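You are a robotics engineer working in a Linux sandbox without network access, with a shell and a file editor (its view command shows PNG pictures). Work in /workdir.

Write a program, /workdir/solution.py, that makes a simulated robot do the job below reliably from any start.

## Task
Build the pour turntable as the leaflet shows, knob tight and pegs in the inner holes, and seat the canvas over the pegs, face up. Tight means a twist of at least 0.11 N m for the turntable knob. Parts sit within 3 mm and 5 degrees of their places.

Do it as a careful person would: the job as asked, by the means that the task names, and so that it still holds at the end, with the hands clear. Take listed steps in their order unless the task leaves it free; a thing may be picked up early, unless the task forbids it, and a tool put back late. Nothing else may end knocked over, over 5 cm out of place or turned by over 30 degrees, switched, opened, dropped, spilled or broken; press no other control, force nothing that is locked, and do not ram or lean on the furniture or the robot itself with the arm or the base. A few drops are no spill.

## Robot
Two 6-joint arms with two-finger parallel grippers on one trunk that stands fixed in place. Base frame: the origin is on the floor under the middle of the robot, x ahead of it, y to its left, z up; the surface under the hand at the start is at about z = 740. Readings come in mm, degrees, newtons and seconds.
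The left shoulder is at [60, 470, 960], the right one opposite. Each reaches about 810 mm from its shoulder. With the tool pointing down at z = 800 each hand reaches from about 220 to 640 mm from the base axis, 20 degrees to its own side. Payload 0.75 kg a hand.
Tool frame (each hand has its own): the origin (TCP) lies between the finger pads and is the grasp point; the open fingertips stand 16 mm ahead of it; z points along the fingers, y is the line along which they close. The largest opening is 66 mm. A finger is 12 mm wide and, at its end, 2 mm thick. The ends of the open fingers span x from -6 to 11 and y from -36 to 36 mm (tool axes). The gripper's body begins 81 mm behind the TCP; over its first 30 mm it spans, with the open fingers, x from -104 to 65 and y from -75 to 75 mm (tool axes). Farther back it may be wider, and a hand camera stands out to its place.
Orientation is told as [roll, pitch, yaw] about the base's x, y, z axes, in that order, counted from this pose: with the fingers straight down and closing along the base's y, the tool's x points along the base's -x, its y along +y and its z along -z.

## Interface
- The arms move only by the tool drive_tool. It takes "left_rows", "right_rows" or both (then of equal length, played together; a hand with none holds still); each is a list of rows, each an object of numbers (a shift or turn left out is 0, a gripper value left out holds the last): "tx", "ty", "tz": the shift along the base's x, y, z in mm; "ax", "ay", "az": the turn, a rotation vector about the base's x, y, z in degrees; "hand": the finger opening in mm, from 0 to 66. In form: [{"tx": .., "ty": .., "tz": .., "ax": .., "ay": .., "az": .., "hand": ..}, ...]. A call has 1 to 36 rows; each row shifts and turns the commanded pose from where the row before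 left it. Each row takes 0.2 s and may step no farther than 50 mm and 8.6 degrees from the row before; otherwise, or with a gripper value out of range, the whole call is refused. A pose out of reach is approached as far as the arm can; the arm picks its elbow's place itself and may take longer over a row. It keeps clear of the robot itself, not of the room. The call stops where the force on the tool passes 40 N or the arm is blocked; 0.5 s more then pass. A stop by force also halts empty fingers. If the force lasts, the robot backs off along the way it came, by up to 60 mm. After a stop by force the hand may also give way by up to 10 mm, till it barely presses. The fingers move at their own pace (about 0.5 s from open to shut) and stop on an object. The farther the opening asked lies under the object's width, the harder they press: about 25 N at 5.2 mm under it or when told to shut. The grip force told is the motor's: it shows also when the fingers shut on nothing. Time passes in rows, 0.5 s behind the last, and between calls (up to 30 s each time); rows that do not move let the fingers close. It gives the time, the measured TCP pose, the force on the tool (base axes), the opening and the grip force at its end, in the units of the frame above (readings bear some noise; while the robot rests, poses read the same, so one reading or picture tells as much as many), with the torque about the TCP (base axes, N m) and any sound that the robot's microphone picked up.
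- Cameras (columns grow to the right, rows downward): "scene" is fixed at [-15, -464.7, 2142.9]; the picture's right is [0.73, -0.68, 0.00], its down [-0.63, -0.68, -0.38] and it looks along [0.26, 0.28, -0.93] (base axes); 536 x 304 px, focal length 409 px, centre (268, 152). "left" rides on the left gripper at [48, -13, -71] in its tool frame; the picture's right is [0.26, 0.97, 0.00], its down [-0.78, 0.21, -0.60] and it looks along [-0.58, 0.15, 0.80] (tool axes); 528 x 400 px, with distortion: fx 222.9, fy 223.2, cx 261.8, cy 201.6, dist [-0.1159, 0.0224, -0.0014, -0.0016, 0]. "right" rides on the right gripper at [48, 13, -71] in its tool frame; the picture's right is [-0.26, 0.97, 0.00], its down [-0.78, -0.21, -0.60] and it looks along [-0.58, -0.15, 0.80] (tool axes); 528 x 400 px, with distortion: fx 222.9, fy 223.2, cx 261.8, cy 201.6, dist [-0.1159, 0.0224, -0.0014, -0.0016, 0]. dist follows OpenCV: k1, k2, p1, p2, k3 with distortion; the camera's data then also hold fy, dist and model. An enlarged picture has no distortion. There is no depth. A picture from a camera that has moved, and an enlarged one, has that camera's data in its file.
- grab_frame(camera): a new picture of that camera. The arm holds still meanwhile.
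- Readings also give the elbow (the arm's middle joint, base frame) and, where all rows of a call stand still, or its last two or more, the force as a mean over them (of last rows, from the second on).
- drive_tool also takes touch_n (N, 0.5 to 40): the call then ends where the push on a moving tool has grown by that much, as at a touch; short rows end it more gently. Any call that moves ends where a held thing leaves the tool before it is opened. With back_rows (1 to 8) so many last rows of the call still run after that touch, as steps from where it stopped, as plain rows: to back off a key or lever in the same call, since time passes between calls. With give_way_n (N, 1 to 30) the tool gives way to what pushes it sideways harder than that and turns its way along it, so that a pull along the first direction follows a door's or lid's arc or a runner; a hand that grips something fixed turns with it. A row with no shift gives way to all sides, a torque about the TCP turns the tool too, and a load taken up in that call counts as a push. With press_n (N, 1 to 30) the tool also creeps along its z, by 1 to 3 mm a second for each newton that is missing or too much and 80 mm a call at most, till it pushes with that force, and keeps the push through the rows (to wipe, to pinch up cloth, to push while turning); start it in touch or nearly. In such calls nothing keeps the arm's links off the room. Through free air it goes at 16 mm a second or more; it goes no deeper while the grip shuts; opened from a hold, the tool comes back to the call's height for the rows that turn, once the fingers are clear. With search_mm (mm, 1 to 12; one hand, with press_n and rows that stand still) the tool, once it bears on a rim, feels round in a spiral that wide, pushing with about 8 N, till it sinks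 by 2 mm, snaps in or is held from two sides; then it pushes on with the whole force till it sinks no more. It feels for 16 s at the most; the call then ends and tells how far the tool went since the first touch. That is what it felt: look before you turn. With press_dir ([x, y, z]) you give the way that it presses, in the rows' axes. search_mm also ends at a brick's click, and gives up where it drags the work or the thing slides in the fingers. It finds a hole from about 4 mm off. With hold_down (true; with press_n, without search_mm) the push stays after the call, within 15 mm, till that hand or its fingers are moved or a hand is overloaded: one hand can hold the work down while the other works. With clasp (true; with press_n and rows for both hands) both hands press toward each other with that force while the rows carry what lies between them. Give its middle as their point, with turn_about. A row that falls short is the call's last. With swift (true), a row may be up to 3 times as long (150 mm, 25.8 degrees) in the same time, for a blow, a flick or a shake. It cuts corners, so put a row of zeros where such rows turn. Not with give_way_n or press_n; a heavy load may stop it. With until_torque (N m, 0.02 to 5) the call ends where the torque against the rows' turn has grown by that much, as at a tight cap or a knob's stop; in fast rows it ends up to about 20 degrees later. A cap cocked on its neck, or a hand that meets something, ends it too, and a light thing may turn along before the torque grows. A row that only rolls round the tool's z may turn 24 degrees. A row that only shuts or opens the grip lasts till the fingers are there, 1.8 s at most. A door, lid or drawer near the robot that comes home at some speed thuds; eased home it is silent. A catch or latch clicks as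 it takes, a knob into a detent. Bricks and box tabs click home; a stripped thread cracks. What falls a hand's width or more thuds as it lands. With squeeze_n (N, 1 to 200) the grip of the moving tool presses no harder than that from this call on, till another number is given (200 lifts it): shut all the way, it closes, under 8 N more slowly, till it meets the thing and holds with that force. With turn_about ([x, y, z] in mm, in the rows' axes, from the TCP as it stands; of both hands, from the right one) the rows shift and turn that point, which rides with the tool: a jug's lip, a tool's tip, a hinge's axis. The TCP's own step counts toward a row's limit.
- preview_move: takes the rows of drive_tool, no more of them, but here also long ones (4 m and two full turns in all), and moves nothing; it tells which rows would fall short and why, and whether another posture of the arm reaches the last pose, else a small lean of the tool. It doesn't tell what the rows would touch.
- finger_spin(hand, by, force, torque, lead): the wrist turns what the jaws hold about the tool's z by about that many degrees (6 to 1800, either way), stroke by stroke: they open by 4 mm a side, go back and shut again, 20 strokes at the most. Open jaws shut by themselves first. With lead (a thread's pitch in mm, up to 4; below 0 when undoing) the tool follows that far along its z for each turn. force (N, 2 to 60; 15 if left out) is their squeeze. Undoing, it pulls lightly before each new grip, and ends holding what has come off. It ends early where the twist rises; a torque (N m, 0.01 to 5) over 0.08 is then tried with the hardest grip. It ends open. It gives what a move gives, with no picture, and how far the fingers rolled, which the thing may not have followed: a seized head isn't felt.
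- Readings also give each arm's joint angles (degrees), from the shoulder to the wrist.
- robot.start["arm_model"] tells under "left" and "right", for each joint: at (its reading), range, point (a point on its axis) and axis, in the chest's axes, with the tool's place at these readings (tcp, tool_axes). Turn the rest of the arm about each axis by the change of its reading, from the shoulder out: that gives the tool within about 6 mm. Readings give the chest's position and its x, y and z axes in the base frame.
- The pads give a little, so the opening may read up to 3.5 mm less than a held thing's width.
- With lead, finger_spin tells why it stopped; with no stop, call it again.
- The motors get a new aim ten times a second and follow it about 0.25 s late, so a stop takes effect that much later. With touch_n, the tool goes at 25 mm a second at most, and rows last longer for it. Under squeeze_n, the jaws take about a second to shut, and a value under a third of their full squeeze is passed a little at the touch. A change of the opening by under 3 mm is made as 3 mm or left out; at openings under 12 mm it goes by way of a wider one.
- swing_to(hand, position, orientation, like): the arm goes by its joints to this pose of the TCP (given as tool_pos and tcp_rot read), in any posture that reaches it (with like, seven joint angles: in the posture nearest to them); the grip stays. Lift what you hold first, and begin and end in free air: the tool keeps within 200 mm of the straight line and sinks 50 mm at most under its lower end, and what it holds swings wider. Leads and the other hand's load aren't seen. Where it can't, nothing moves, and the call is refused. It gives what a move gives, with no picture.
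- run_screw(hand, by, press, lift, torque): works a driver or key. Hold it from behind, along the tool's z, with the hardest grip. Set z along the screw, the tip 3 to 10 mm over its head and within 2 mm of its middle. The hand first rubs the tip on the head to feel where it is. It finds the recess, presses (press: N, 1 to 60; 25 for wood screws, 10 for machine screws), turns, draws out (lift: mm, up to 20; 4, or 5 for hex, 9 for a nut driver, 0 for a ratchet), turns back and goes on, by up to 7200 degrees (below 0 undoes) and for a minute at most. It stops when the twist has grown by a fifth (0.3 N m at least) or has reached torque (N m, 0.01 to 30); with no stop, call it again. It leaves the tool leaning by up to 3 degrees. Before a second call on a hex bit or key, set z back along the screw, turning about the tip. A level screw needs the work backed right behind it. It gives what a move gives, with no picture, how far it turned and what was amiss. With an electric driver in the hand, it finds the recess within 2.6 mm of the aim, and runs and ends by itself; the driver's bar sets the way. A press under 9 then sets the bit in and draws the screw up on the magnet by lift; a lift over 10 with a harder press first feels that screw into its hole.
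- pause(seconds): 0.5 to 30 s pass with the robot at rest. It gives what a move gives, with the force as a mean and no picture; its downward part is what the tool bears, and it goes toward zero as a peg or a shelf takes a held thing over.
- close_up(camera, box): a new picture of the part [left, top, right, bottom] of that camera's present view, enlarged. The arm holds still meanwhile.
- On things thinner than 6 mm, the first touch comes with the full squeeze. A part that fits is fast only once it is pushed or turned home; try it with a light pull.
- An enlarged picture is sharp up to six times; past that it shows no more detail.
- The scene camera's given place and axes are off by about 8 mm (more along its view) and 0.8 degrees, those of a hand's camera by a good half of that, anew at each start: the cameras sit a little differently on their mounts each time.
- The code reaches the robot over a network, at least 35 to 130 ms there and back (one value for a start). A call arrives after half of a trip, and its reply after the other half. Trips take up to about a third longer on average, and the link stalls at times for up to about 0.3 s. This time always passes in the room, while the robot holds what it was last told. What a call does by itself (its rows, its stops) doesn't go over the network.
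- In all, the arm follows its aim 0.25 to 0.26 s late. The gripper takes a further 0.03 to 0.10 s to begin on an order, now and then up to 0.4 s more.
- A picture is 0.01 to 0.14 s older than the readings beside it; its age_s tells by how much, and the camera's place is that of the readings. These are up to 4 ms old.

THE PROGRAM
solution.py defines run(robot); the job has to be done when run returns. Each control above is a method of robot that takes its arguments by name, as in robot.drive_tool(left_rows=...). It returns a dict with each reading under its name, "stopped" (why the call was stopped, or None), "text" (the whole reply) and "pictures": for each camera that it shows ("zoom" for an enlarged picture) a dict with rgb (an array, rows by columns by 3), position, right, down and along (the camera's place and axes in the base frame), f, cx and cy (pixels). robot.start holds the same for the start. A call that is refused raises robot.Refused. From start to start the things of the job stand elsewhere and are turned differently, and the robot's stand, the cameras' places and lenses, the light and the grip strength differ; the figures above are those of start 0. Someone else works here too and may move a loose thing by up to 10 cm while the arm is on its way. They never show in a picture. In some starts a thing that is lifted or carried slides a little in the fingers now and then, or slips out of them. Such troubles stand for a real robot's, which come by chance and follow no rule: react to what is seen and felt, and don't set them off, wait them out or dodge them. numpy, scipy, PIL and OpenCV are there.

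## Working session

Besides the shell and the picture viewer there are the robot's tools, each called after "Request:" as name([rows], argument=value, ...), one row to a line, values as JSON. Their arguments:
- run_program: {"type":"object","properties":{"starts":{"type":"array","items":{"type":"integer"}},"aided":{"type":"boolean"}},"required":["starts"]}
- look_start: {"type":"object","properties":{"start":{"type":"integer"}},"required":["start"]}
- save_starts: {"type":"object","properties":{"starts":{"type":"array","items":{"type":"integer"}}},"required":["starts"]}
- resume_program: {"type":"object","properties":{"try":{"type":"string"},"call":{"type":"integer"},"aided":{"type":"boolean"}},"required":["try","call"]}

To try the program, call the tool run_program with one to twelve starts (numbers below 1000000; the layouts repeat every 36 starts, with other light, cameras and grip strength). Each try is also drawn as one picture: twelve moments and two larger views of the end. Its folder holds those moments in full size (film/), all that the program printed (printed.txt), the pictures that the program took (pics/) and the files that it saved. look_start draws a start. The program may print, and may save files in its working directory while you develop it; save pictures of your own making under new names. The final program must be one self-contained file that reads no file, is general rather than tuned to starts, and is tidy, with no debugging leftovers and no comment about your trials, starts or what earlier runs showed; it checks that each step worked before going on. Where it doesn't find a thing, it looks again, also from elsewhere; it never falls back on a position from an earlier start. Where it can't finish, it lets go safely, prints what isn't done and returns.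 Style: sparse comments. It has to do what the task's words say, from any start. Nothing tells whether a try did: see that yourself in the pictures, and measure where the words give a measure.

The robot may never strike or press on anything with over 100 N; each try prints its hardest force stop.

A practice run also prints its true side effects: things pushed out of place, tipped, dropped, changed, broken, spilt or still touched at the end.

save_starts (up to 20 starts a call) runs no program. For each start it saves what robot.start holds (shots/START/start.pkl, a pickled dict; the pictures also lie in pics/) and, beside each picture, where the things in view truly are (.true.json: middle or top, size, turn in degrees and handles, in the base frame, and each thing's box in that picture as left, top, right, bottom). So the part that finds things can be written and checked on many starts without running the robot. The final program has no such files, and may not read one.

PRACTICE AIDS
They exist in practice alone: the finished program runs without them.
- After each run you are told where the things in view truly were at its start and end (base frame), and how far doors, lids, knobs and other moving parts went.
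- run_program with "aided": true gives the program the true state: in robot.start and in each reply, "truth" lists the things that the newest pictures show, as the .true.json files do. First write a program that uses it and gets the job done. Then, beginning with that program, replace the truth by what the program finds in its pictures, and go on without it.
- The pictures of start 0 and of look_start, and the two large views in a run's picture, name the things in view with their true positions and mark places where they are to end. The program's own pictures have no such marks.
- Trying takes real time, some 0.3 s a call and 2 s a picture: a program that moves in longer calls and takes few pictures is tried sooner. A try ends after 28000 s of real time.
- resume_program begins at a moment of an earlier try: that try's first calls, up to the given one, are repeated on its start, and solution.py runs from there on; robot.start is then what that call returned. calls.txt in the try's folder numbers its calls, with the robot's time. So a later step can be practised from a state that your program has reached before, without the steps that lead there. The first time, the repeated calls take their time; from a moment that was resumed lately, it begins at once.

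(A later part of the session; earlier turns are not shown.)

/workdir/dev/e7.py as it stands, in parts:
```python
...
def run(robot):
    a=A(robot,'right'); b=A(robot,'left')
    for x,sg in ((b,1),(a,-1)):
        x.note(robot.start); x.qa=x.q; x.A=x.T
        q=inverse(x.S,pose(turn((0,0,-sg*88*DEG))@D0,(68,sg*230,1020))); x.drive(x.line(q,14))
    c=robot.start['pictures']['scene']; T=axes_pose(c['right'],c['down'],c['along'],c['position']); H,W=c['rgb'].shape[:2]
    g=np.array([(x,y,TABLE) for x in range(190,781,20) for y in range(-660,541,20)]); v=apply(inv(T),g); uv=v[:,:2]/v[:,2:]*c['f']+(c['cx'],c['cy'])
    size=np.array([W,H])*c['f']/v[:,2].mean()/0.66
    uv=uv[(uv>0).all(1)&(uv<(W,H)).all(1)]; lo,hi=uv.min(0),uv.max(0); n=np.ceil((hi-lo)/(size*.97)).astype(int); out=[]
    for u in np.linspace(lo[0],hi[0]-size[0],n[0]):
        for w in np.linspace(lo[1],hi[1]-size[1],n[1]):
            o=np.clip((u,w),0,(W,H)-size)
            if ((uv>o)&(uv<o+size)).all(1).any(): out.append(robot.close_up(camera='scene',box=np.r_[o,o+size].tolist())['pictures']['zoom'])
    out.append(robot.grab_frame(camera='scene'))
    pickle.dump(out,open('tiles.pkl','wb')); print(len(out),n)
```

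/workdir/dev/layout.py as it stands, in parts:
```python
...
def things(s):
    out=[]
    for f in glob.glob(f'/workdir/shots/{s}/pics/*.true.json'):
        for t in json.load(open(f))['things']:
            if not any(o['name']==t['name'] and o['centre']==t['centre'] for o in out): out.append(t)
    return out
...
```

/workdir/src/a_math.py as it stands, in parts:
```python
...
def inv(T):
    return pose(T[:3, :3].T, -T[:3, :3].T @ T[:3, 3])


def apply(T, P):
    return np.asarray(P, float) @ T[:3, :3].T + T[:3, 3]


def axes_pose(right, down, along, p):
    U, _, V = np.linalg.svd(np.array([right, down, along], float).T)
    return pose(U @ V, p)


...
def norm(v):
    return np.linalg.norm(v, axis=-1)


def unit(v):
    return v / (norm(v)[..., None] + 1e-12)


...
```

Request:
run_program(starts=[0,1,2,3,4,5,6,7,8,9,10,11], aided=true)

```text
start 0: the program ran to its end; ended at 8 s after 9 calls; force stops 0; side effects: none; picture: runs/013_start0/film.png
truly, at the start (base frame, mm): turntable base middle [501.0, -198.0, 790.0], turned 95.0 degrees; thrust bearing middle [273.0, -528.0, 746.0], turned 94.0 degrees; turntable hub middle [489.0, -374.0, 756.0], turned 75.0 degrees; blue turntable arm middle [374.0, -481.0, 746.0], turned -96.0 degrees; silver turntable arm middle [279.0, -153.0, 746.0], turned 94.0 degrees; brass collar middle [480.0, -493.0, 746.0], turned 42.0 degrees; canvas peg middle [390.0, 360.0, 762.0], turned -59.0 degrees; canvas peg middle [285.0, 185.0, 767.0], turned -90.0 degrees; canvas peg middle [285.0, 135.0, 767.0], turned -90.0 degrees; canvas peg middle [415.0, 15.0, 762.0], turned 83.0 degrees; class canvas middle [465.0, 160.0, 793.0], turned -90.0 degrees; turntable knob middle [490.0, -566.0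, 747.0], turned 80.0 degrees; turntable leaflet middle [719.0, -207.0, 873.0], turned -90.0 degrees
truly, at the end (base frame, mm): turntable base middle [501.0, -198.0, 790.0], turned 95.0 degrees; thrust bearing middle [273.0, -528.0, 746.0], turned 94.0 degrees; turntable hub middle [489.0, -374.0, 756.0], turned 75.0 degrees; blue turntable arm middle [374.0, -481.0, 746.0], turned -96.0 degrees; silver turntable arm middle [279.0, -153.0, 746.0], turned 94.0 degrees; brass collar middle [480.0, -493.0, 746.0], turned 42.0 degrees; canvas peg middle [390.0, 360.0, 762.0], turned -59.0 degrees; canvas peg middle [285.0, 185.0, 767.0], turned -90.0 degrees; canvas peg middle [285.0, 135.0, 767.0], turned -90.0 degrees; canvas peg middle [415.0, 15.0, 762.0], turned 83.0 degrees; class canvas middle [465.0, 160.0, 793.0], turned -90.0 degrees; turntable knob middle [490.0, -566.0, 747.0], turned 80.0 degrees
7 [2 3]

start 1: the program ran to its end; ended at 7 s after 9 calls; force stops 0; side effects: none; picture: runs/013_start1/film.png
truly, at the start (base frame, mm): turntable base middle [393.0, 32.0, 790.0], turned 105.0 degrees; thrust bearing middle [575.0, -123.0, 746.0], turned -6.0 degrees; turntable hub middle [388.0, -199.0, 756.0], turned 90.0 degrees; blue turntable arm middle [267.0, -273.0, 746.0], turned -92.0 degrees; silver turntable arm middle [305.0, -350.0, 746.0], turned -90.0 degrees; brass collar middle [531.0, -186.0, 746.0], turned 136.0 degrees; canvas peg middle [257.0, 413.0, 762.0], turned 86.0 degrees; canvas peg middle [269.0, 329.0, 762.0], turned 87.0 degrees; canvas peg middle [272.0, 269.0, 762.0], turned 144.0 degrees; canvas peg middle [257.0, -17.0, 762.0], turned -114.0 degrees; class canvas middle [415.0, 260.0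, 793.0], turned -90.0 degrees; turntable knob middle [560.0, -276.0, 747.0], turned -72.0 degrees
truly, at the end (base frame, mm): turntable base middle [393.0, 32.0, 790.0], turned 105.0 degrees; thrust bearing middle [575.0, -123.0, 746.0], turned -6.0 degrees; turntable hub middle [388.0, -199.0, 756.0], turned 90.0 degrees; blue turntable arm middle [267.0, -273.0, 746.0], turned -92.0 degrees; silver turntable arm middle [305.0, -350.0, 746.0], turned -90.0 degrees; brass collar middle [531.0, -186.0, 746.0], turned 136.0 degrees; canvas peg middle [257.0, 413.0, 762.0], turned 86.0 degrees; canvas peg middle [269.0, 329.0, 762.0], turned 87.0 degrees; canvas peg middle [272.0, 269.0, 762.0], turned 144.0 degrees; canvas peg middle [257.0, -17.0, 762.0], turned -114.0 degrees; class canvas middle [415.0, 260.0, 793.0], turned -90.0 degrees; turntable knob middle [560.0, -276.0, 747.0], turned -72.0 degrees
7 [2 3]

start 2: the program ran to its end; ended at 8 s after 7 calls; force stops 0; side effects: none; picture: runs/013_start2/film.png
truly, at the start (base frame, mm): turntable base middle [507.0, -143.0, 790.0], turned -102.0 degrees; thrust bearing middle [449.0, -314.0, 746.0], turned -84.0 degrees; turntable hub middle [528.0, -426.0, 756.0], turned -2.0 degrees; blue turntable arm middle [301.0, -388.0, 746.0], turned -91.0 degrees; silver turntable arm middle [400.0, -441.0, 746.0], turned -91.0 degrees; brass collar middle [701.0, -498.0, 746.0], turned 51.0 degrees; canvas peg middle [378.0, 335.0, 762.0], turned 100.0 degrees; canvas peg middle [375.0, 215.0, 751.0], turned -91.0 degrees; canvas peg middle [382.0, 42.0, 762.0], turned -18.0 degrees; canvas peg middle [379.0, -243.0, 762.0], turned 36.0 degrees; class canvas middle [515.0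, 160.0, 793.0], turned -90.0 degrees; turntable knob middle [704.0, -268.0, 747.0], turned -171.0 degrees
truly, at the end (base frame, mm): turntable base middle [507.0, -143.0, 790.0], turned -102.0 degrees; thrust bearing middle [449.0, -314.0, 746.0], turned -84.0 degrees; turntable hub middle [528.0, -426.0, 756.0], turned -2.0 degrees; blue turntable arm middle [301.0, -388.0, 746.0], turned -91.0 degrees; silver turntable arm middle [400.0, -441.0, 746.0], turned -91.0 degrees; brass collar middle [701.0, -498.0, 746.0], turned 51.0 degrees; canvas peg middle [378.0, 335.0, 762.0], turned 100.0 degrees; canvas peg middle [375.0, 215.0, 751.0], turned -91.0 degrees; canvas peg middle [382.0, 42.0, 762.0], turned -18.0 degrees; canvas peg middle [379.0, -243.0, 762.0], turned 36.0 degrees; class canvas middle [515.0, 160.0, 793.0], turned -90.0 degrees; turntable knob middle [704.0, -268.0, 747.0], turned -171.0 degrees
5 [2 2]

start 3: the program ran to its end; ended at 7 s after 9 calls; force stops 0; side effects: none; picture: runs/013_start3/film.png
truly, at the start (base frame, mm): turntable base middle [601.0, -158.0, 790.0], turned -85.0 degrees; thrust bearing middle [634.0, -488.0, 746.0], turned 110.0 degrees; turntable hub middle [517.0, -334.0, 756.0], turned -85.0 degrees; blue turntable arm middle [292.0, -453.0, 746.0], turned -96.0 degrees; silver turntable arm middle [413.0, -213.0, 746.0], turned 82.0 degrees; brass collar middle [658.0, -408.0, 746.0], turned 0.0 degrees; canvas peg middle [323.0, 324.0, 762.0], turned -157.0 degrees; canvas peg middle [335.0, 185.0, 767.0], turned -90.0 degrees; canvas peg middle [364.0, 121.0, 762.0], turned -14.0 degrees; canvas peg middle [314.0, -287.0, 762.0], turned -150.0 degrees; class canvas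 middle [515.0, 160.0, 793.0], turned -90.0 degrees; turntable knob middle [553.0, -528.0, 747.0], turned 112.0 degrees
truly, at the end (base frame, mm): turntable base middle [601.0, -158.0, 790.0], turned -85.0 degrees; thrust bearing middle [634.0, -488.0, 746.0], turned 110.0 degrees; turntable hub middle [517.0, -334.0, 756.0], turned -85.0 degrees; blue turntable arm middle [292.0, -453.0, 746.0], turned -96.0 degrees; silver turntable arm middle [413.0, -213.0, 746.0], turned 82.0 degrees; brass collar middle [658.0, -408.0, 746.0], turned 0.0 degrees; canvas peg middle [323.0, 324.0, 762.0], turned -157.0 degrees; canvas peg middle [335.0, 185.0, 767.0], turned -90.0 degrees; canvas peg middle [364.0, 121.0, 762.0], turned -14.0 degrees; canvas peg middle [314.0, -287.0, 762.0], turned -150.0 degrees; class canvas middle [515.0, 160.0, 793.0], turned -90.0 degrees; turntable knob middle [553.0, -528.0, 747.0], turned 112.0 degrees
7 [2 3]

start 4: the program ran to its end; ended at 7 s after 9 calls; force stops 0; side effects: none; picture: runs/013_start4/film.png
truly, at the start (base frame, mm): turntable base middle [435.0, 68.0, 790.0], turned -120.0 degrees; thrust bearing middle [635.0, -97.0, 746.0], turned 55.0 degrees; turntable hub middle [435.0, -163.0, 756.0], turned 85.0 degrees; blue turntable arm middle [234.0, -262.0, 746.0], turned -99.0 degrees; silver turntable arm middle [305.0, -250.0, 746.0], turned -90.0 degrees; brass collar middle [494.0, -263.0, 746.0], turned -91.0 degrees; canvas peg middle [275.0, 506.0, 762.0], turned -16.0 degrees; canvas peg middle [294.0, 83.0, 762.0], turned -139.0 degrees; class canvas middle [415.0, 360.0, 793.0], turned -90.0 degrees; turntable knob middle [256.0, -23.0, 747.0], turned -94.0 degrees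; turntable leaflet middle [691.0, 164.0, 873.0], turned -89.0 degrees
truly, at the end (base frame, mm): turntable base middle [435.0, 68.0, 790.0], turned -120.0 degrees; thrust bearing middle [635.0, -97.0, 746.0], turned 55.0 degrees; turntable hub middle [435.0, -163.0, 756.0], turned 85.0 degrees; blue turntable arm middle [234.0, -262.0, 746.0], turned -99.0 degrees; silver turntable arm middle [305.0, -250.0, 746.0], turned -90.0 degrees; brass collar middle [494.0, -263.0, 746.0], turned -91.0 degrees; canvas peg middle [275.0, 506.0, 762.0], turned -16.0 degrees; canvas peg middle [273.0, 312.0, 762.0], turned -138.0 degrees; canvas peg middle [264.0, 265.0, 762.0], turned -118.0 degrees; canvas peg middle [294.0, 83.0, 762.0], turned -139.0 degrees; class canvas middle [415.0, 360.0, 793.0], turned -90.0 degrees; turntable knob middle [256.0, -23.0, 747.0], turned -94.0 degrees
7 [2 3]

start 5: the program ran to its end; ended at 8 s after 7 calls; force stops 0; side effects: none; picture: runs/013_start5/film.png
truly, at the start (base frame, mm): turntable base middle [450.0, -9.0, 790.0], turned 76.0 degrees; thrust bearing middle [371.0, -388.0, 746.0], turned -156.0 degrees; turntable hub middle [649.0, -225.0, 756.0], turned 166.0 degrees; blue turntable arm middle [468.0, -496.0, 746.0], turned -174.0 degrees; silver turntable arm middle [447.0, -228.0, 746.0], turned 32.0 degrees; brass collar middle [296.0, -171.0, 746.0], turned -177.0 degrees; canvas peg middle [304.0, 430.0, 762.0], turned -62.0 degrees; canvas peg middle [379.0, 286.0, 762.0], turned 64.0 degrees; canvas peg middle [335.0, 285.0, 767.0], turned -90.0 degrees; canvas peg middle [384.0, 175.0, 762.0], turned -114.0 degrees; class canvas middle [515.0, 310.0, 793.0], turned -90.0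 degrees; turntable knob middle [671.0, -387.0, 747.0], turned 138.0 degrees
truly, at the end (base frame, mm): turntable base middle [450.0, -9.0, 790.0], turned 76.0 degrees; thrust bearing middle [371.0, -388.0, 746.0], turned -156.0 degrees; turntable hub middle [649.0, -225.0, 756.0], turned 166.0 degrees; blue turntable arm middle [468.0, -496.0, 746.0], turned -174.0 degrees; silver turntable arm middle [447.0, -228.0, 746.0], turned 32.0 degrees; brass collar middle [296.0, -171.0, 746.0], turned -177.0 degrees; canvas peg middle [304.0, 430.0, 762.0], turned -62.0 degrees; canvas peg middle [379.0, 286.0, 762.0], turned 64.0 degrees; canvas peg middle [335.0, 285.0, 767.0], turned -90.0 degrees; canvas peg middle [384.0, 175.0, 762.0], turned -114.0 degrees; class canvas middle [515.0, 310.0, 793.0], turned -90.0 degrees; turntable knob middle [671.0, -387.0, 747.0], turned 138.0 degrees
5 [2 2]

start 6: the program ran to its end; ended at 8 s after 7 calls; force stops 0; side effects: none; picture: runs/013_start6/film.png
truly, at the start (base frame, mm): turntable base middle [484.0, -90.0, 790.0], turned -80.0 degrees; thrust bearing middle [635.0, -426.0, 746.0], turned -132.0 degrees; turntable hub middle [552.0, -255.0, 756.0], turned 2.0 degrees; blue turntable arm middle [358.0, -185.0, 746.0], turned -92.0 degrees; silver turntable arm middle [512.0, -465.0, 746.0], turned -111.0 degrees; brass collar middle [649.0, -305.0, 746.0], turned 158.0 degrees; canvas peg middle [360.0, 370.0, 762.0], turned -99.0 degrees; canvas peg middle [373.0, 242.0, 762.0], turned 58.0 degrees; canvas peg middle [335.0, 185.0, 767.0], turned -90.0 degrees; canvas peg middle [345.0, 49.0, 762.0], turned -71.0 degrees; class canvas middle [515.0, 210.0, 793.0], turned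 -90.0 degrees; turntable knob middle [638.0, -137.0, 747.0], turned 104.0 degrees
truly, at the end (base frame, mm): turntable base middle [484.0, -90.0, 790.0], turned -80.0 degrees; thrust bearing middle [635.0, -426.0, 746.0], turned -132.0 degrees; turntable hub middle [552.0, -255.0, 756.0], turned 2.0 degrees; blue turntable arm middle [358.0, -185.0, 746.0], turned -92.0 degrees; silver turntable arm middle [512.0, -465.0, 746.0], turned -111.0 degrees; brass collar middle [649.0, -305.0, 746.0], turned 158.0 degrees; canvas peg middle [360.0, 370.0, 762.0], turned -99.0 degrees; canvas peg middle [373.0, 242.0, 762.0], turned 58.0 degrees; canvas peg middle [335.0, 185.0, 767.0], turned -90.0 degrees; canvas peg middle [345.0, 49.0, 762.0], turned -71.0 degrees; class canvas middle [515.0, 210.0, 793.0], turned -90.0 degrees; turntable knob middle [638.0, -137.0, 747.0], turned 104.0 degrees
5 [2 2]

start 7: the program ran to its end; ended at 7 s after 7 calls; force stops 0; side effects: none; picture: runs/013_start7/film.png
truly, at the start (base frame, mm): turntable base middle [480.0, 78.0, 790.0], turned 1.0 degrees; thrust bearing middle [279.0, -372.0, 746.0], turned 65.0 degrees; turntable hub middle [547.0, -134.0, 756.0], turned 47.0 degrees; blue turntable arm middle [296.0, -134.0, 746.0], turned 92.0 degrees; silver turntable arm middle [355.0, -300.0, 746.0], turned -90.0 degrees; brass collar middle [426.0, -326.0, 746.0], turned -51.0 degrees; canvas peg middle [252.0, 391.0, 762.0], turned -63.0 degrees; canvas peg middle [285.0, 335.0, 767.0], turned -90.0 degrees; canvas peg middle [285.0, 285.0, 767.0], turned -90.0 degrees; canvas peg middle [277.0, 73.0, 762.0], turned -54.0 degrees; class canvas middle [465.0, 310.0, 793.0], turned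 -90.0 degrees; turntable knob middle [353.0, -51.0, 747.0], turned -6.0 degrees
truly, at the end (base frame, mm): turntable base middle [480.0, 78.0, 790.0], turned 1.0 degrees; thrust bearing middle [279.0, -372.0, 746.0], turned 65.0 degrees; turntable hub middle [547.0, -134.0, 756.0], turned 47.0 degrees; blue turntable arm middle [296.0, -134.0, 746.0], turned 92.0 degrees; silver turntable arm middle [355.0, -300.0, 746.0], turned -90.0 degrees; brass collar middle [426.0, -326.0, 746.0], turned -51.0 degrees; canvas peg middle [252.0, 391.0, 762.0], turned -63.0 degrees; canvas peg middle [285.0, 335.0, 767.0], turned -90.0 degrees; canvas peg middle [285.0, 285.0, 767.0], turned -90.0 degrees; canvas peg middle [277.0, 73.0, 762.0], turned -54.0 degrees; class canvas middle [465.0, 310.0, 793.0], turned -90.0 degrees; turntable knob middle [353.0, -51.0, 747.0], turned -6.0 degrees
5 [2 2]

start 8: the program ran to its end; ended at 7 s after 7 calls; force stops 0; side effects: none; picture: runs/013_start8/film.png
truly, at the start (base frame, mm): turntable base middle [507.0, -11.0, 790.0], turned -78.0 degrees; thrust bearing middle [412.0, -165.0, 746.0], turned -25.0 degrees; turntable hub middle [323.0, -325.0, 756.0], turned -87.0 degrees; blue turntable arm middle [220.0, -387.0, 746.0], turned -96.0 degrees; silver turntable arm middle [479.0, -507.0, 746.0], turned 159.0 degrees; brass collar middle [329.0, -69.0, 746.0], turned -90.0 degrees; canvas peg middle [256.0, 412.0, 762.0], turned -47.0 degrees; canvas peg middle [235.0, 285.0, 767.0], turned -90.0 degrees; canvas peg middle [235.0, 235.0, 767.0], turned -90.0 degrees; canvas peg middle [362.0, 118.0, 762.0], turned -161.0 degrees; class canvas middle [415.0, 260.0, 793.0], turned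 -90.0 degrees; turntable knob middle [271.0, -176.0, 747.0], turned -130.0 degrees
truly, at the end (base frame, mm): turntable base middle [507.0, -11.0, 790.0], turned -78.0 degrees; thrust bearing middle [412.0, -165.0, 746.0], turned -25.0 degrees; turntable hub middle [323.0, -325.0, 756.0], turned -87.0 degrees; blue turntable arm middle [220.0, -387.0, 746.0], turned -96.0 degrees; silver turntable arm middle [479.0, -507.0, 746.0], turned 159.0 degrees; brass collar middle [329.0, -69.0, 746.0], turned -90.0 degrees; canvas peg middle [256.0, 412.0, 762.0], turned -47.0 degrees; canvas peg middle [235.0, 285.0, 767.0], turned -90.0 degrees; canvas peg middle [235.0, 235.0, 767.0], turned -90.0 degrees; canvas peg middle [362.0, 118.0, 762.0], turned -161.0 degrees; class canvas middle [415.0, 260.0, 793.0], turned -90.0 degrees; turntable knob middle [271.0, -176.0, 747.0], turned -130.0 degrees
5 [2 2]

start 9: the program ran to its end; ended at 7 s after 7 calls; force stops 0; side effects: none; picture: runs/013_start9/film.png
truly, at the start (base frame, mm): turntable base middle [567.0, -87.0, 790.0], turned 49.0 degrees; thrust bearing middle [399.0, -178.0, 746.0], turned 157.0 degrees; turntable hub middle [635.0, -325.0, 756.0], turned -57.0 degrees; blue turntable arm middle [327.0, -435.0, 746.0], turned -101.0 degrees; silver turntable arm middle [399.0, -439.0, 746.0], turned -89.0 degrees; brass collar middle [454.0, -408.0, 746.0], turned 163.0 degrees; canvas peg middle [416.0, 373.0, 762.0], turned 153.0 degrees; canvas peg middle [287.0, 237.0, 762.0], turned 43.0 degrees; canvas peg middle [352.0, 80.0, 762.0], turned -171.0 degrees; canvas peg middle [434.0, -264.0, 762.0], turned -6.0 degrees; class canvas middle [515.0, 210.0, 793.0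], turned -90.0 degrees; turntable knob middle [640.0, -481.0, 747.0], turned -16.0 degrees
truly, at the end (base frame, mm): turntable base middle [567.0, -87.0, 790.0], turned 49.0 degrees; thrust bearing middle [399.0, -178.0, 746.0], turned 157.0 degrees; turntable hub middle [635.0, -325.0, 756.0], turned -57.0 degrees; blue turntable arm middle [327.0, -435.0, 746.0], turned -101.0 degrees; silver turntable arm middle [399.0, -439.0, 746.0], turned -89.0 degrees; brass collar middle [454.0, -408.0, 746.0], turned 163.0 degrees; canvas peg middle [416.0, 373.0, 762.0], turned 153.0 degrees; canvas peg middle [287.0, 237.0, 762.0], turned 43.0 degrees; canvas peg middle [352.0, 80.0, 762.0], turned -171.0 degrees; canvas peg middle [434.0, -264.0, 762.0], turned -6.0 degrees; class canvas middle [515.0, 210.0, 793.0], turned -90.0 degrees; turntable knob middle [640.0, -481.0, 747.0], turned -16.0 degrees
5 [2 2]

start 10: the program ran to its end; ended at 7 s after 7 calls; force stops 0; side effects: none; picture: runs/013_start10/film.png
truly, at the start (base frame, mm): turntable base middle [515.0, 8.0, 790.0], turned 2.0 degrees; thrust bearing middle [438.0, -472.0, 746.0], turned -159.0 degrees; turntable hub middle [515.0, -292.0, 756.0], turned 109.0 degrees; blue turntable arm middle [296.0, -273.0, 746.0], turned 83.0 degrees; silver turntable arm middle [362.0, -412.0, 746.0], turned -93.0 degrees; brass collar middle [580.0, -540.0, 746.0], turned 19.0 degrees; canvas peg middle [317.0, 393.0, 762.0], turned -20.0 degrees; canvas peg middle [317.0, 264.0, 762.0], turned 93.0 degrees; canvas peg middle [314.0, 163.0, 762.0], turned -30.0 degrees; canvas peg middle [343.0, -64.0, 762.0], turned -142.0 degrees; class canvas middle [465.0, 210.0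, 793.0], turned -90.0 degrees; turntable knob middle [525.0, -416.0, 747.0], turned 97.0 degrees
truly, at the end (base frame, mm): turntable base middle [515.0, 8.0, 790.0], turned 2.0 degrees; thrust bearing middle [438.0, -472.0, 746.0], turned -159.0 degrees; turntable hub middle [515.0, -292.0, 756.0], turned 109.0 degrees; blue turntable arm middle [296.0, -273.0, 746.0], turned 83.0 degrees; silver turntable arm middle [362.0, -412.0, 746.0], turned -93.0 degrees; brass collar middle [580.0, -540.0, 746.0], turned 19.0 degrees; canvas peg middle [317.0, 393.0, 762.0], turned -20.0 degrees; canvas peg middle [317.0, 264.0, 762.0], turned 93.0 degrees; canvas peg middle [314.0, 163.0, 762.0], turned -30.0 degrees; canvas peg middle [343.0, -64.0, 762.0], turned -142.0 degrees; class canvas middle [465.0, 210.0, 793.0], turned -90.0 degrees; turntable knob middle [525.0, -416.0, 747.0], turned 97.0 degrees
5 [2 2]

start 11: the program ran to its end; ended at 7 s after 7 calls; force stops 0; side effects: none; picture: runs/013_start11/film.png
truly, at the start (base frame, mm): turntable base middle [425.0, 26.0, 790.0], turned 58.0 degrees; thrust bearing middle [242.0, -57.0, 746.0], turned -110.0 degrees; turntable hub middle [466.0, -238.0, 756.0], turned 149.0 degrees; blue turntable arm middle [286.0, -342.0, 746.0], turned -124.0 degrees; silver turntable arm middle [444.0, -500.0, 746.0], turned -8.0 degrees; brass collar middle [506.0, -418.0, 746.0], turned 118.0 degrees; canvas peg middle [260.0, 400.0, 762.0], turned -34.0 degrees; canvas peg middle [287.0, 328.0, 751.0], turned 94.0 degrees; canvas peg middle [235.0, 235.0, 767.0], turned -90.0 degrees; canvas peg middle [223.0, 65.0, 762.0], turned 56.0 degrees; class canvas middle [415.0, 260.0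, 793.0], turned -90.0 degrees; turntable knob middle [298.0, -186.0, 747.0], turned 111.0 degrees; turntable leaflet middle [749.0, -135.0, 873.0], turned -83.0 degrees
truly, at the end (base frame, mm): turntable base middle [425.0, 26.0, 790.0], turned 58.0 degrees; thrust bearing middle [242.0, -57.0, 746.0], turned -110.0 degrees; turntable hub middle [466.0, -238.0, 756.0], turned 149.0 degrees; blue turntable arm middle [286.0, -342.0, 746.0], turned -124.0 degrees; silver turntable arm middle [444.0, -500.0, 746.0], turned -8.0 degrees; brass collar middle [506.0, -418.0, 746.0], turned 118.0 degrees; canvas peg middle [260.0, 400.0, 762.0], turned -34.0 degrees; canvas peg middle [287.0, 328.0, 751.0], turned 94.0 degrees; canvas peg middle [235.0, 235.0, 767.0], turned -90.0 degrees; canvas peg middle [223.0, 65.0, 762.0], turned 56.0 degrees; class canvas middle [415.0, 260.0, 793.0], turned -90.0 degrees; turntable knob middle [298.0, -186.0, 747.0], turned 111.0 degrees
5 [2 2]
```

```bash
cd /workdir; cat > src/b_vision.py <<'E'


# ---------------------------------------------------------------- pictures and outline fitting

class Picture:
    """An enlarged, undistorted picture."""

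    def __init__(self, data):
        self.rgb = np.asarray(data['rgb'])
        self.size = np.array(self.rgb.shape[1::-1])
        self.f = np.array([data['f'], data.get('fy', data['f'])])
        self.centre = np.array([data['cx'], data['cy']]) - 0.5
        self.told = axes_pose(data['right'], data['down'], data['along'], data['position'])
        self.smooth = cv2.GaussianBlur(np.sqrt(self.rgb.astype(np.float32) + 4), (0, 0), 0.9)
        self.edge_maps = {}

    def project(self, P):
        return P[..., :2] / np.maximum(P[..., 2:], 1.0) * self.f + self.centre

    def holds(self, uv, margin=4):
        return ((uv > margin) & (uv < self.size - 1 - margin)).all(-1)

    def outline(self, T, P, D):
        """Pixels and normals of edge points P that run along D."""
        C = apply(T, P)
        uv = self.project(C)
        return uv, unit(self.project(C + 0.05 * D @ T[:3, :3].T) - uv)[:, ::-1] * (1, -1)

    def edges(self, uv, normal, reach):
        """Offset along each normal, and strength, of the likeliest edge."""
        t = np.arange(-reach - 2, reach + 2.01, 0.5)
        lines = uv[:, None] + t[:, None] * normal[:, None]
        along = normal[:, None, ::-1] * (1, -1)
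        profile = np.mean([cv2.remap(self.smooth, (lines + k * along).astype(np.float32), None, cv2.INTER_CUBIC,
                                     borderMode=cv2.BORDER_REPLICATE) for k in (-2, 0, 2)], 0)
        g = norm(profile[:, 2:] - profile[:, :-2])
        peak = (g[:, 1:-1] >= g[:, :-2]) & (g[:, 1:-1] > g[:, 2:])
        score = peak * np.sqrt(g[:, 1:-1]) * np.exp(-0.5 * (t[2:-2] / (0.8 * reach)) ** 2)
        i, k = score.argmax(1) + 1, np.arange(len(uv))
        a, b, c = g[k, i - 1], g[k, i], g[k, i + 1]
        found = score.max(1) > 0
        return found * (t[i + 1] + 0.25 * (a - c) / np.minimum(a - 2 * b + c, -1e-6)), found * b

    def edge_map(self, cell):
        """Edge strength in twelve directions on a grid of that many pixels."""
        if cell not in self.edge_maps:
            w, h = self.size // cell
            small = cv2.resize(self.smooth[:h * cell, :w * cell], (w, h), interpolation=cv2.INTER_AREA)
            small = cv2.GaussianBlur(small, (0, 0), 0.7)
            gx, gy = (cv2.Sobel(small, cv2.CV_32F, a, 1 - a) / 8 for a in (1, 0))
            xx, xy, yy = (gx * gx).sum(2), (gx * gy).sum(2), (gy * gy).sum(2)
            maps = []
            for u, v in zip(np.cos(np.arange(12) * np.pi / 12), np.sin(np.arange(12) * np.pi / 12)):
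                across = np.maximum(xx * u * u + 2 * xy * u * v + yy * v * v, 0)
                g = np.maximum(np.sqrt(across) - 1.5 * np.sqrt(np.maximum(xx + yy - across, 0)), 0)
                maps.append(g / (g + 0.2))
            self.edge_maps[cell] = np.array(maps, np.float32)
        return self.edge_maps[cell]
E
cat > dev/s1.py <<'E'
import sys,pickle; sys.path.insert(0,'dev')
exec(open('src/a_math.py').read()+open('src/b_vision.py').read())
from layout import things
def mosaic(pics,z=752,cell=1.5):
    X,Y=np.meshgrid(np.arange(900,150,-cell),np.arange(620,-800,-cell),indexing='ij'); P=np.dstack([X,Y,0*X+z])
    out=np.zeros(X.shape+(3,),np.uint8)
    for p in pics:
        uv=p.project(apply(inv(p.told),P)); ok=p.holds(uv,1)
        out[ok]=cv2.remap(p.rgb,uv.astype(np.float32),None,cv2.INTER_LINEAR)[ok]
    return out
if __name__=='__main__':
    ims=[]
    for s in range(12):
        t=pickle.load(open(f'runs/013_start{s}/tiles.pkl','rb'))
        ims.append(cv2.resize(mosaic([Picture(t[-1]['pictures']['scene'])]+[Picture(d) for d in t[:-1]]),None,fx=.55,fy=.55,interpolation=cv2.INTER_AREA)[...,::-1])
    cv2.imwrite('view/a.png',np.vstack([np.hstack(ims[i:i+3]) for i in range(0,12,3)]))
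E
python3 dev/s1.py
```

```text
(no output)
```

View /workdir/view/a.png

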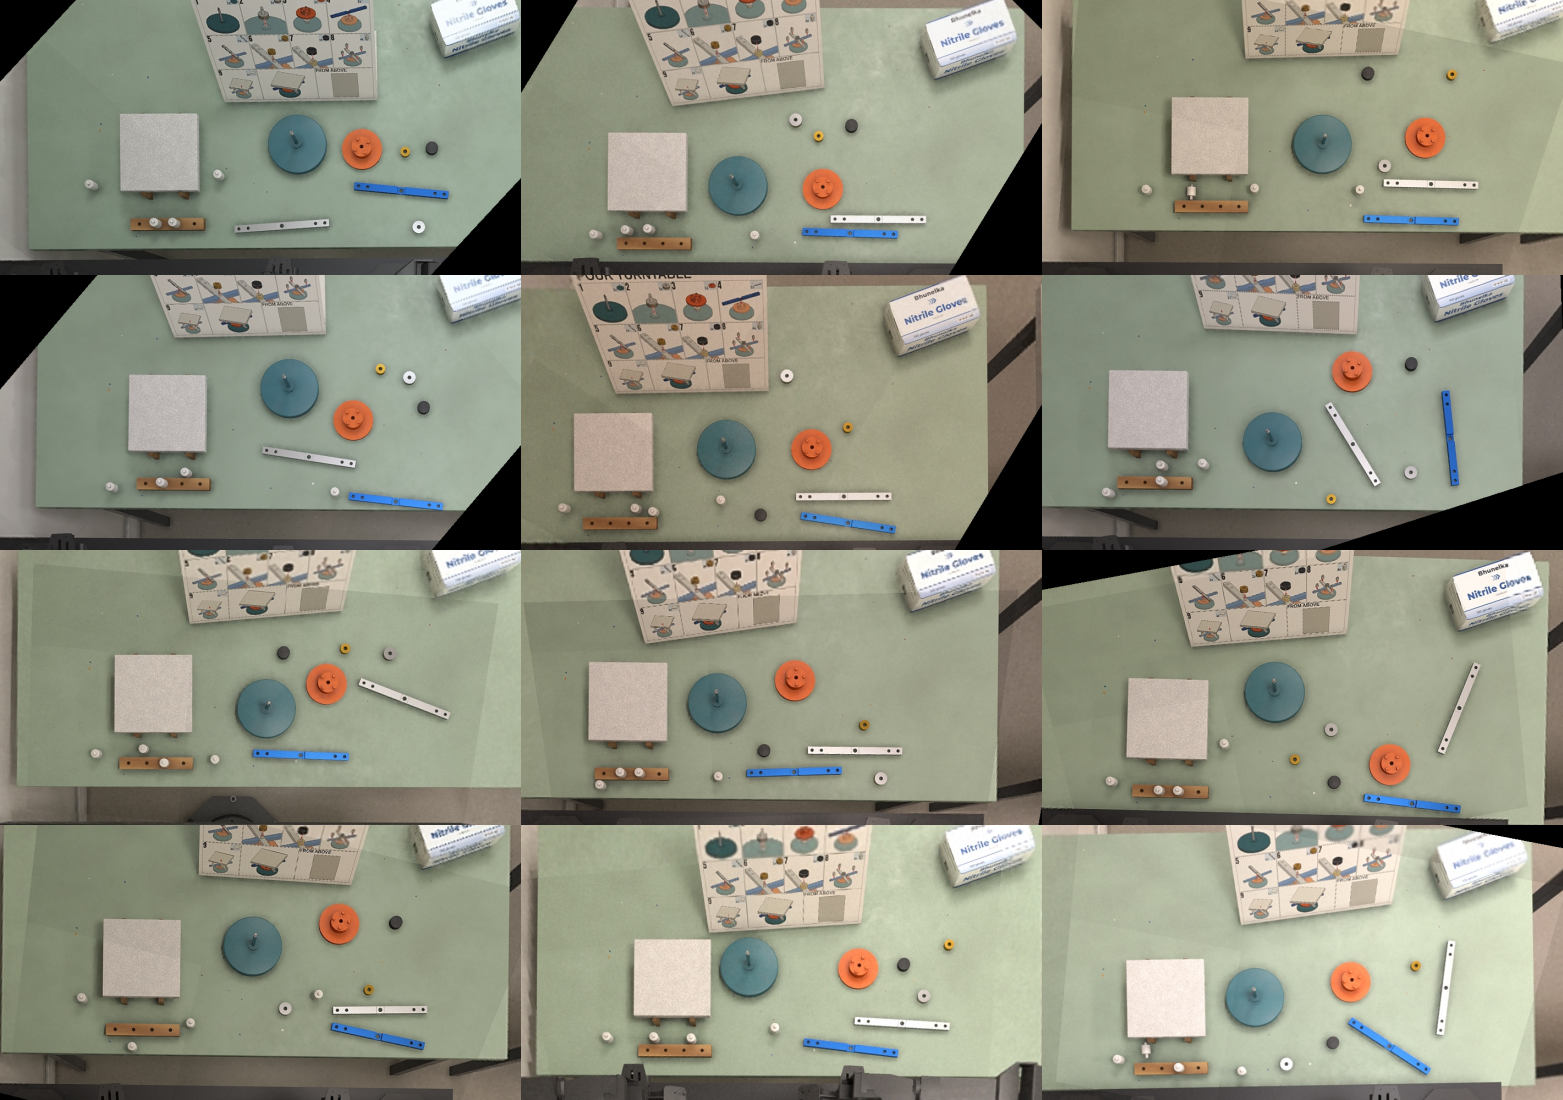

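```bash
cd /workdir; cat > dev/s2.py <<'E'
exec(open('dev/s1.py').read().split("if __name__")[0])
np.set_printoptions(precision=2,suppress=True,linewidth=200)
def tones(rgb):
    L=np.log(cv2.GaussianBlur(rgb.astype(np.float32),(0,0),.8)+3); t=np.dstack([L[...,0]-L[...,1],L[...,2]-L[...,1],L.max(2)])
    green=(t[...,0]>-.3)&(t[...,0]+t[...,1]<-.2)&(t[...,0]<0)&(t[...,1]>-.5)&(t[...,1]<-.03)&(t[...,2]>4)
    ref=np.median(t[green],0); return t-ref,ref
S={}
for s in range(12):
    t=pickle.load(open(f'runs/013_start{s}/tiles.pkl','rb')); m=mosaic([Picture(d) for d in t[:-1]]); T,ref=tones(m)
    th=things(s); 
    # offset from hub
    o=(T[...,0]>.6)&(T[...,0]<1.6)&(T[...,1]<-.2); o=cv2.morphologyEx(o.astype(np.uint8),cv2.MORPH_OPEN,cv2.getStructuringElement(2,(41,41))); ij=np.argwhere(o).mean(0)
    hub=[x for x in th if 'hub' in x['name']][0]['centre']; off=np.array([900-ij[0]*1.5,620-ij[1]*1.5])-hub[:2]
    print(s,ref,off)
    for x in th:
        if 'leaf' in x['name']: continue
        c=np.array(x['centre'][:2])+off; i,j=int((900-c[0])/1.5),int((620-c[1])/1.5); w=T[i-14:i+15,j-14:j+15].reshape(-1,3)
        d=norm(w*[1,1,.1]) if 'knob' not in x['name'] else -w[:,2]
        v=np.median(w[np.argsort(-d)[30:130]],0); S.setdefault(x['name'],[]).append(v)
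    c=[x for x in th if 'class' in x['name']][0]['centre']; i,j=int((900-c[0]+180-off[0])/1.5),int((620-c[1]-off[1])/1.5); S.setdefault('rack',[]).append(np.median(T[i-4:i+5,j-50:j+50].reshape(-1,3),0))
    g=T[(np.abs(T[...,:2]).sum(2)<.09)&(m.max(2)>0)]; S.setdefault('tab5',[]).append(np.percentile(g,2,axis=0)); S.setdefault('tab95',[]).append(np.percentile(g,98,axis=0))
for k,v in S.items(): print(k,np.min(v,0),np.median(v,0),np.max(v,0))
E
python3 dev/s2.py
```

```text
0 [-0.11 -0.13  4.99] [4.11 7.36]
1 [-0.05 -0.17  4.98] [-3.14 -3.22]
2 [-0.02 -0.2   5.  ] [-3.58  2.18]
3 [-0.09 -0.12  4.96] [-12.81  -8.67]
4 [-0.01 -0.21  4.85] [-10.51  -8.07]
5 [-0.07 -0.13  4.95] [-14.24  -7.32]
6 [-0.05 -0.17  4.99] [-17.39 -14.37]
7 [-0.03 -0.19  4.93] [-24.78  12.4 ]
8 [-0.04 -0.19  4.96] [nan nan]/workdir/dev/s2.py:12: RuntimeWarning: Mean of empty slice.
  o=(T[...,0]>.6)&(T[...,0]<1.6)&(T[...,1]<-.2); o=cv2.morphologyEx(o.astype(np.uint8),cv2.MORPH_OPEN,cv2.getStructuringElement(2,(41,41))); ij=np.argwhere(o).mean(0)
numpy/_core/_methods.py:136: RuntimeWarning: invalid value encountered in divide
  ret = um.true_divide(
Traceback (most recent call last):
  File "/workdir/dev/s2.py", line 17, in <module>
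    c=np.array(x['centre'][:2])+off; i,j=int((900-c[0])/1.5),int((620-c[1])/1.5); w=T[i-14:i+15,j-14:j+15].reshape(-1,3)
                                         ~~~^^^^^^^^^^^^^^^^
ValueError: cannot convert float NaN to integer
```

```bash
cd /workdir; sed -i 's/o=(T\[...,0\]>.6)&(T\[...,0\]<1.6)&(T\[...,1\]<-.2)/o=(T[...,0]>.5)/' dev/s2.py; python3 dev/s2.py | tail -16
```

```text
8 [-0.04 -0.19  4.96] [-8.04 -2.65]
9 [-0.05 -0.18  4.98] [-4.89 21.4 ]
10 [-0.05 -0.17  5.14] [-6.85 -6.53]
11 [-0.05 -0.15  5.03] [ 6.03 17.68]
turntable base [-0.37  0.19 -0.59] [-0.33  0.21 -0.48] [-0.27  0.22 -0.17]
thrust bearing [0.05 0.13 0.11] [0.1  0.14 0.37] [0.11 0.17 0.63]
turntable hub [ 0.83 -1.05 -0.23] [ 0.94 -0.57 -0.03] [ 1.13 -0.34  0.25]
blue turntable arm [-0.79  0.6   0.3 ] [-0.76  0.7   0.48] [-0.65  0.75  0.55]
silver turntable arm [0.05 0.12 0.17] [0.08 0.15 0.47] [0.1  0.17 0.62]
brass collar [ 0.29 -0.82  0.12] [ 0.32 -0.79  0.31] [ 0.34 -0.75  0.46]
canvas peg [ 0.08 -0.27 -0.35] [0.12 0.1  0.29] [0.41 0.12 0.5 ]
class canvas [0.11 0.1  0.21] [0.12 0.12 0.32] [0.13 0.12 0.49]
turntable knob [ 0.06  0.07 -1.07] [ 0.08  0.12 -0.76] [ 0.1   0.15 -0.49]
rack [ 0.32 -0.28 -0.21] [ 0.39 -0.25 -0.03] [ 0.43 -0.17  0.14]
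tab5 [-0.02 -0.03 -0.4 ] [-0.01 -0.01 -0.28] [-0.   -0.   -0.09]
tab95 [0.02 0.03 0.13] [0.02 0.04 0.22] [0.03 0.05 0.42]
```

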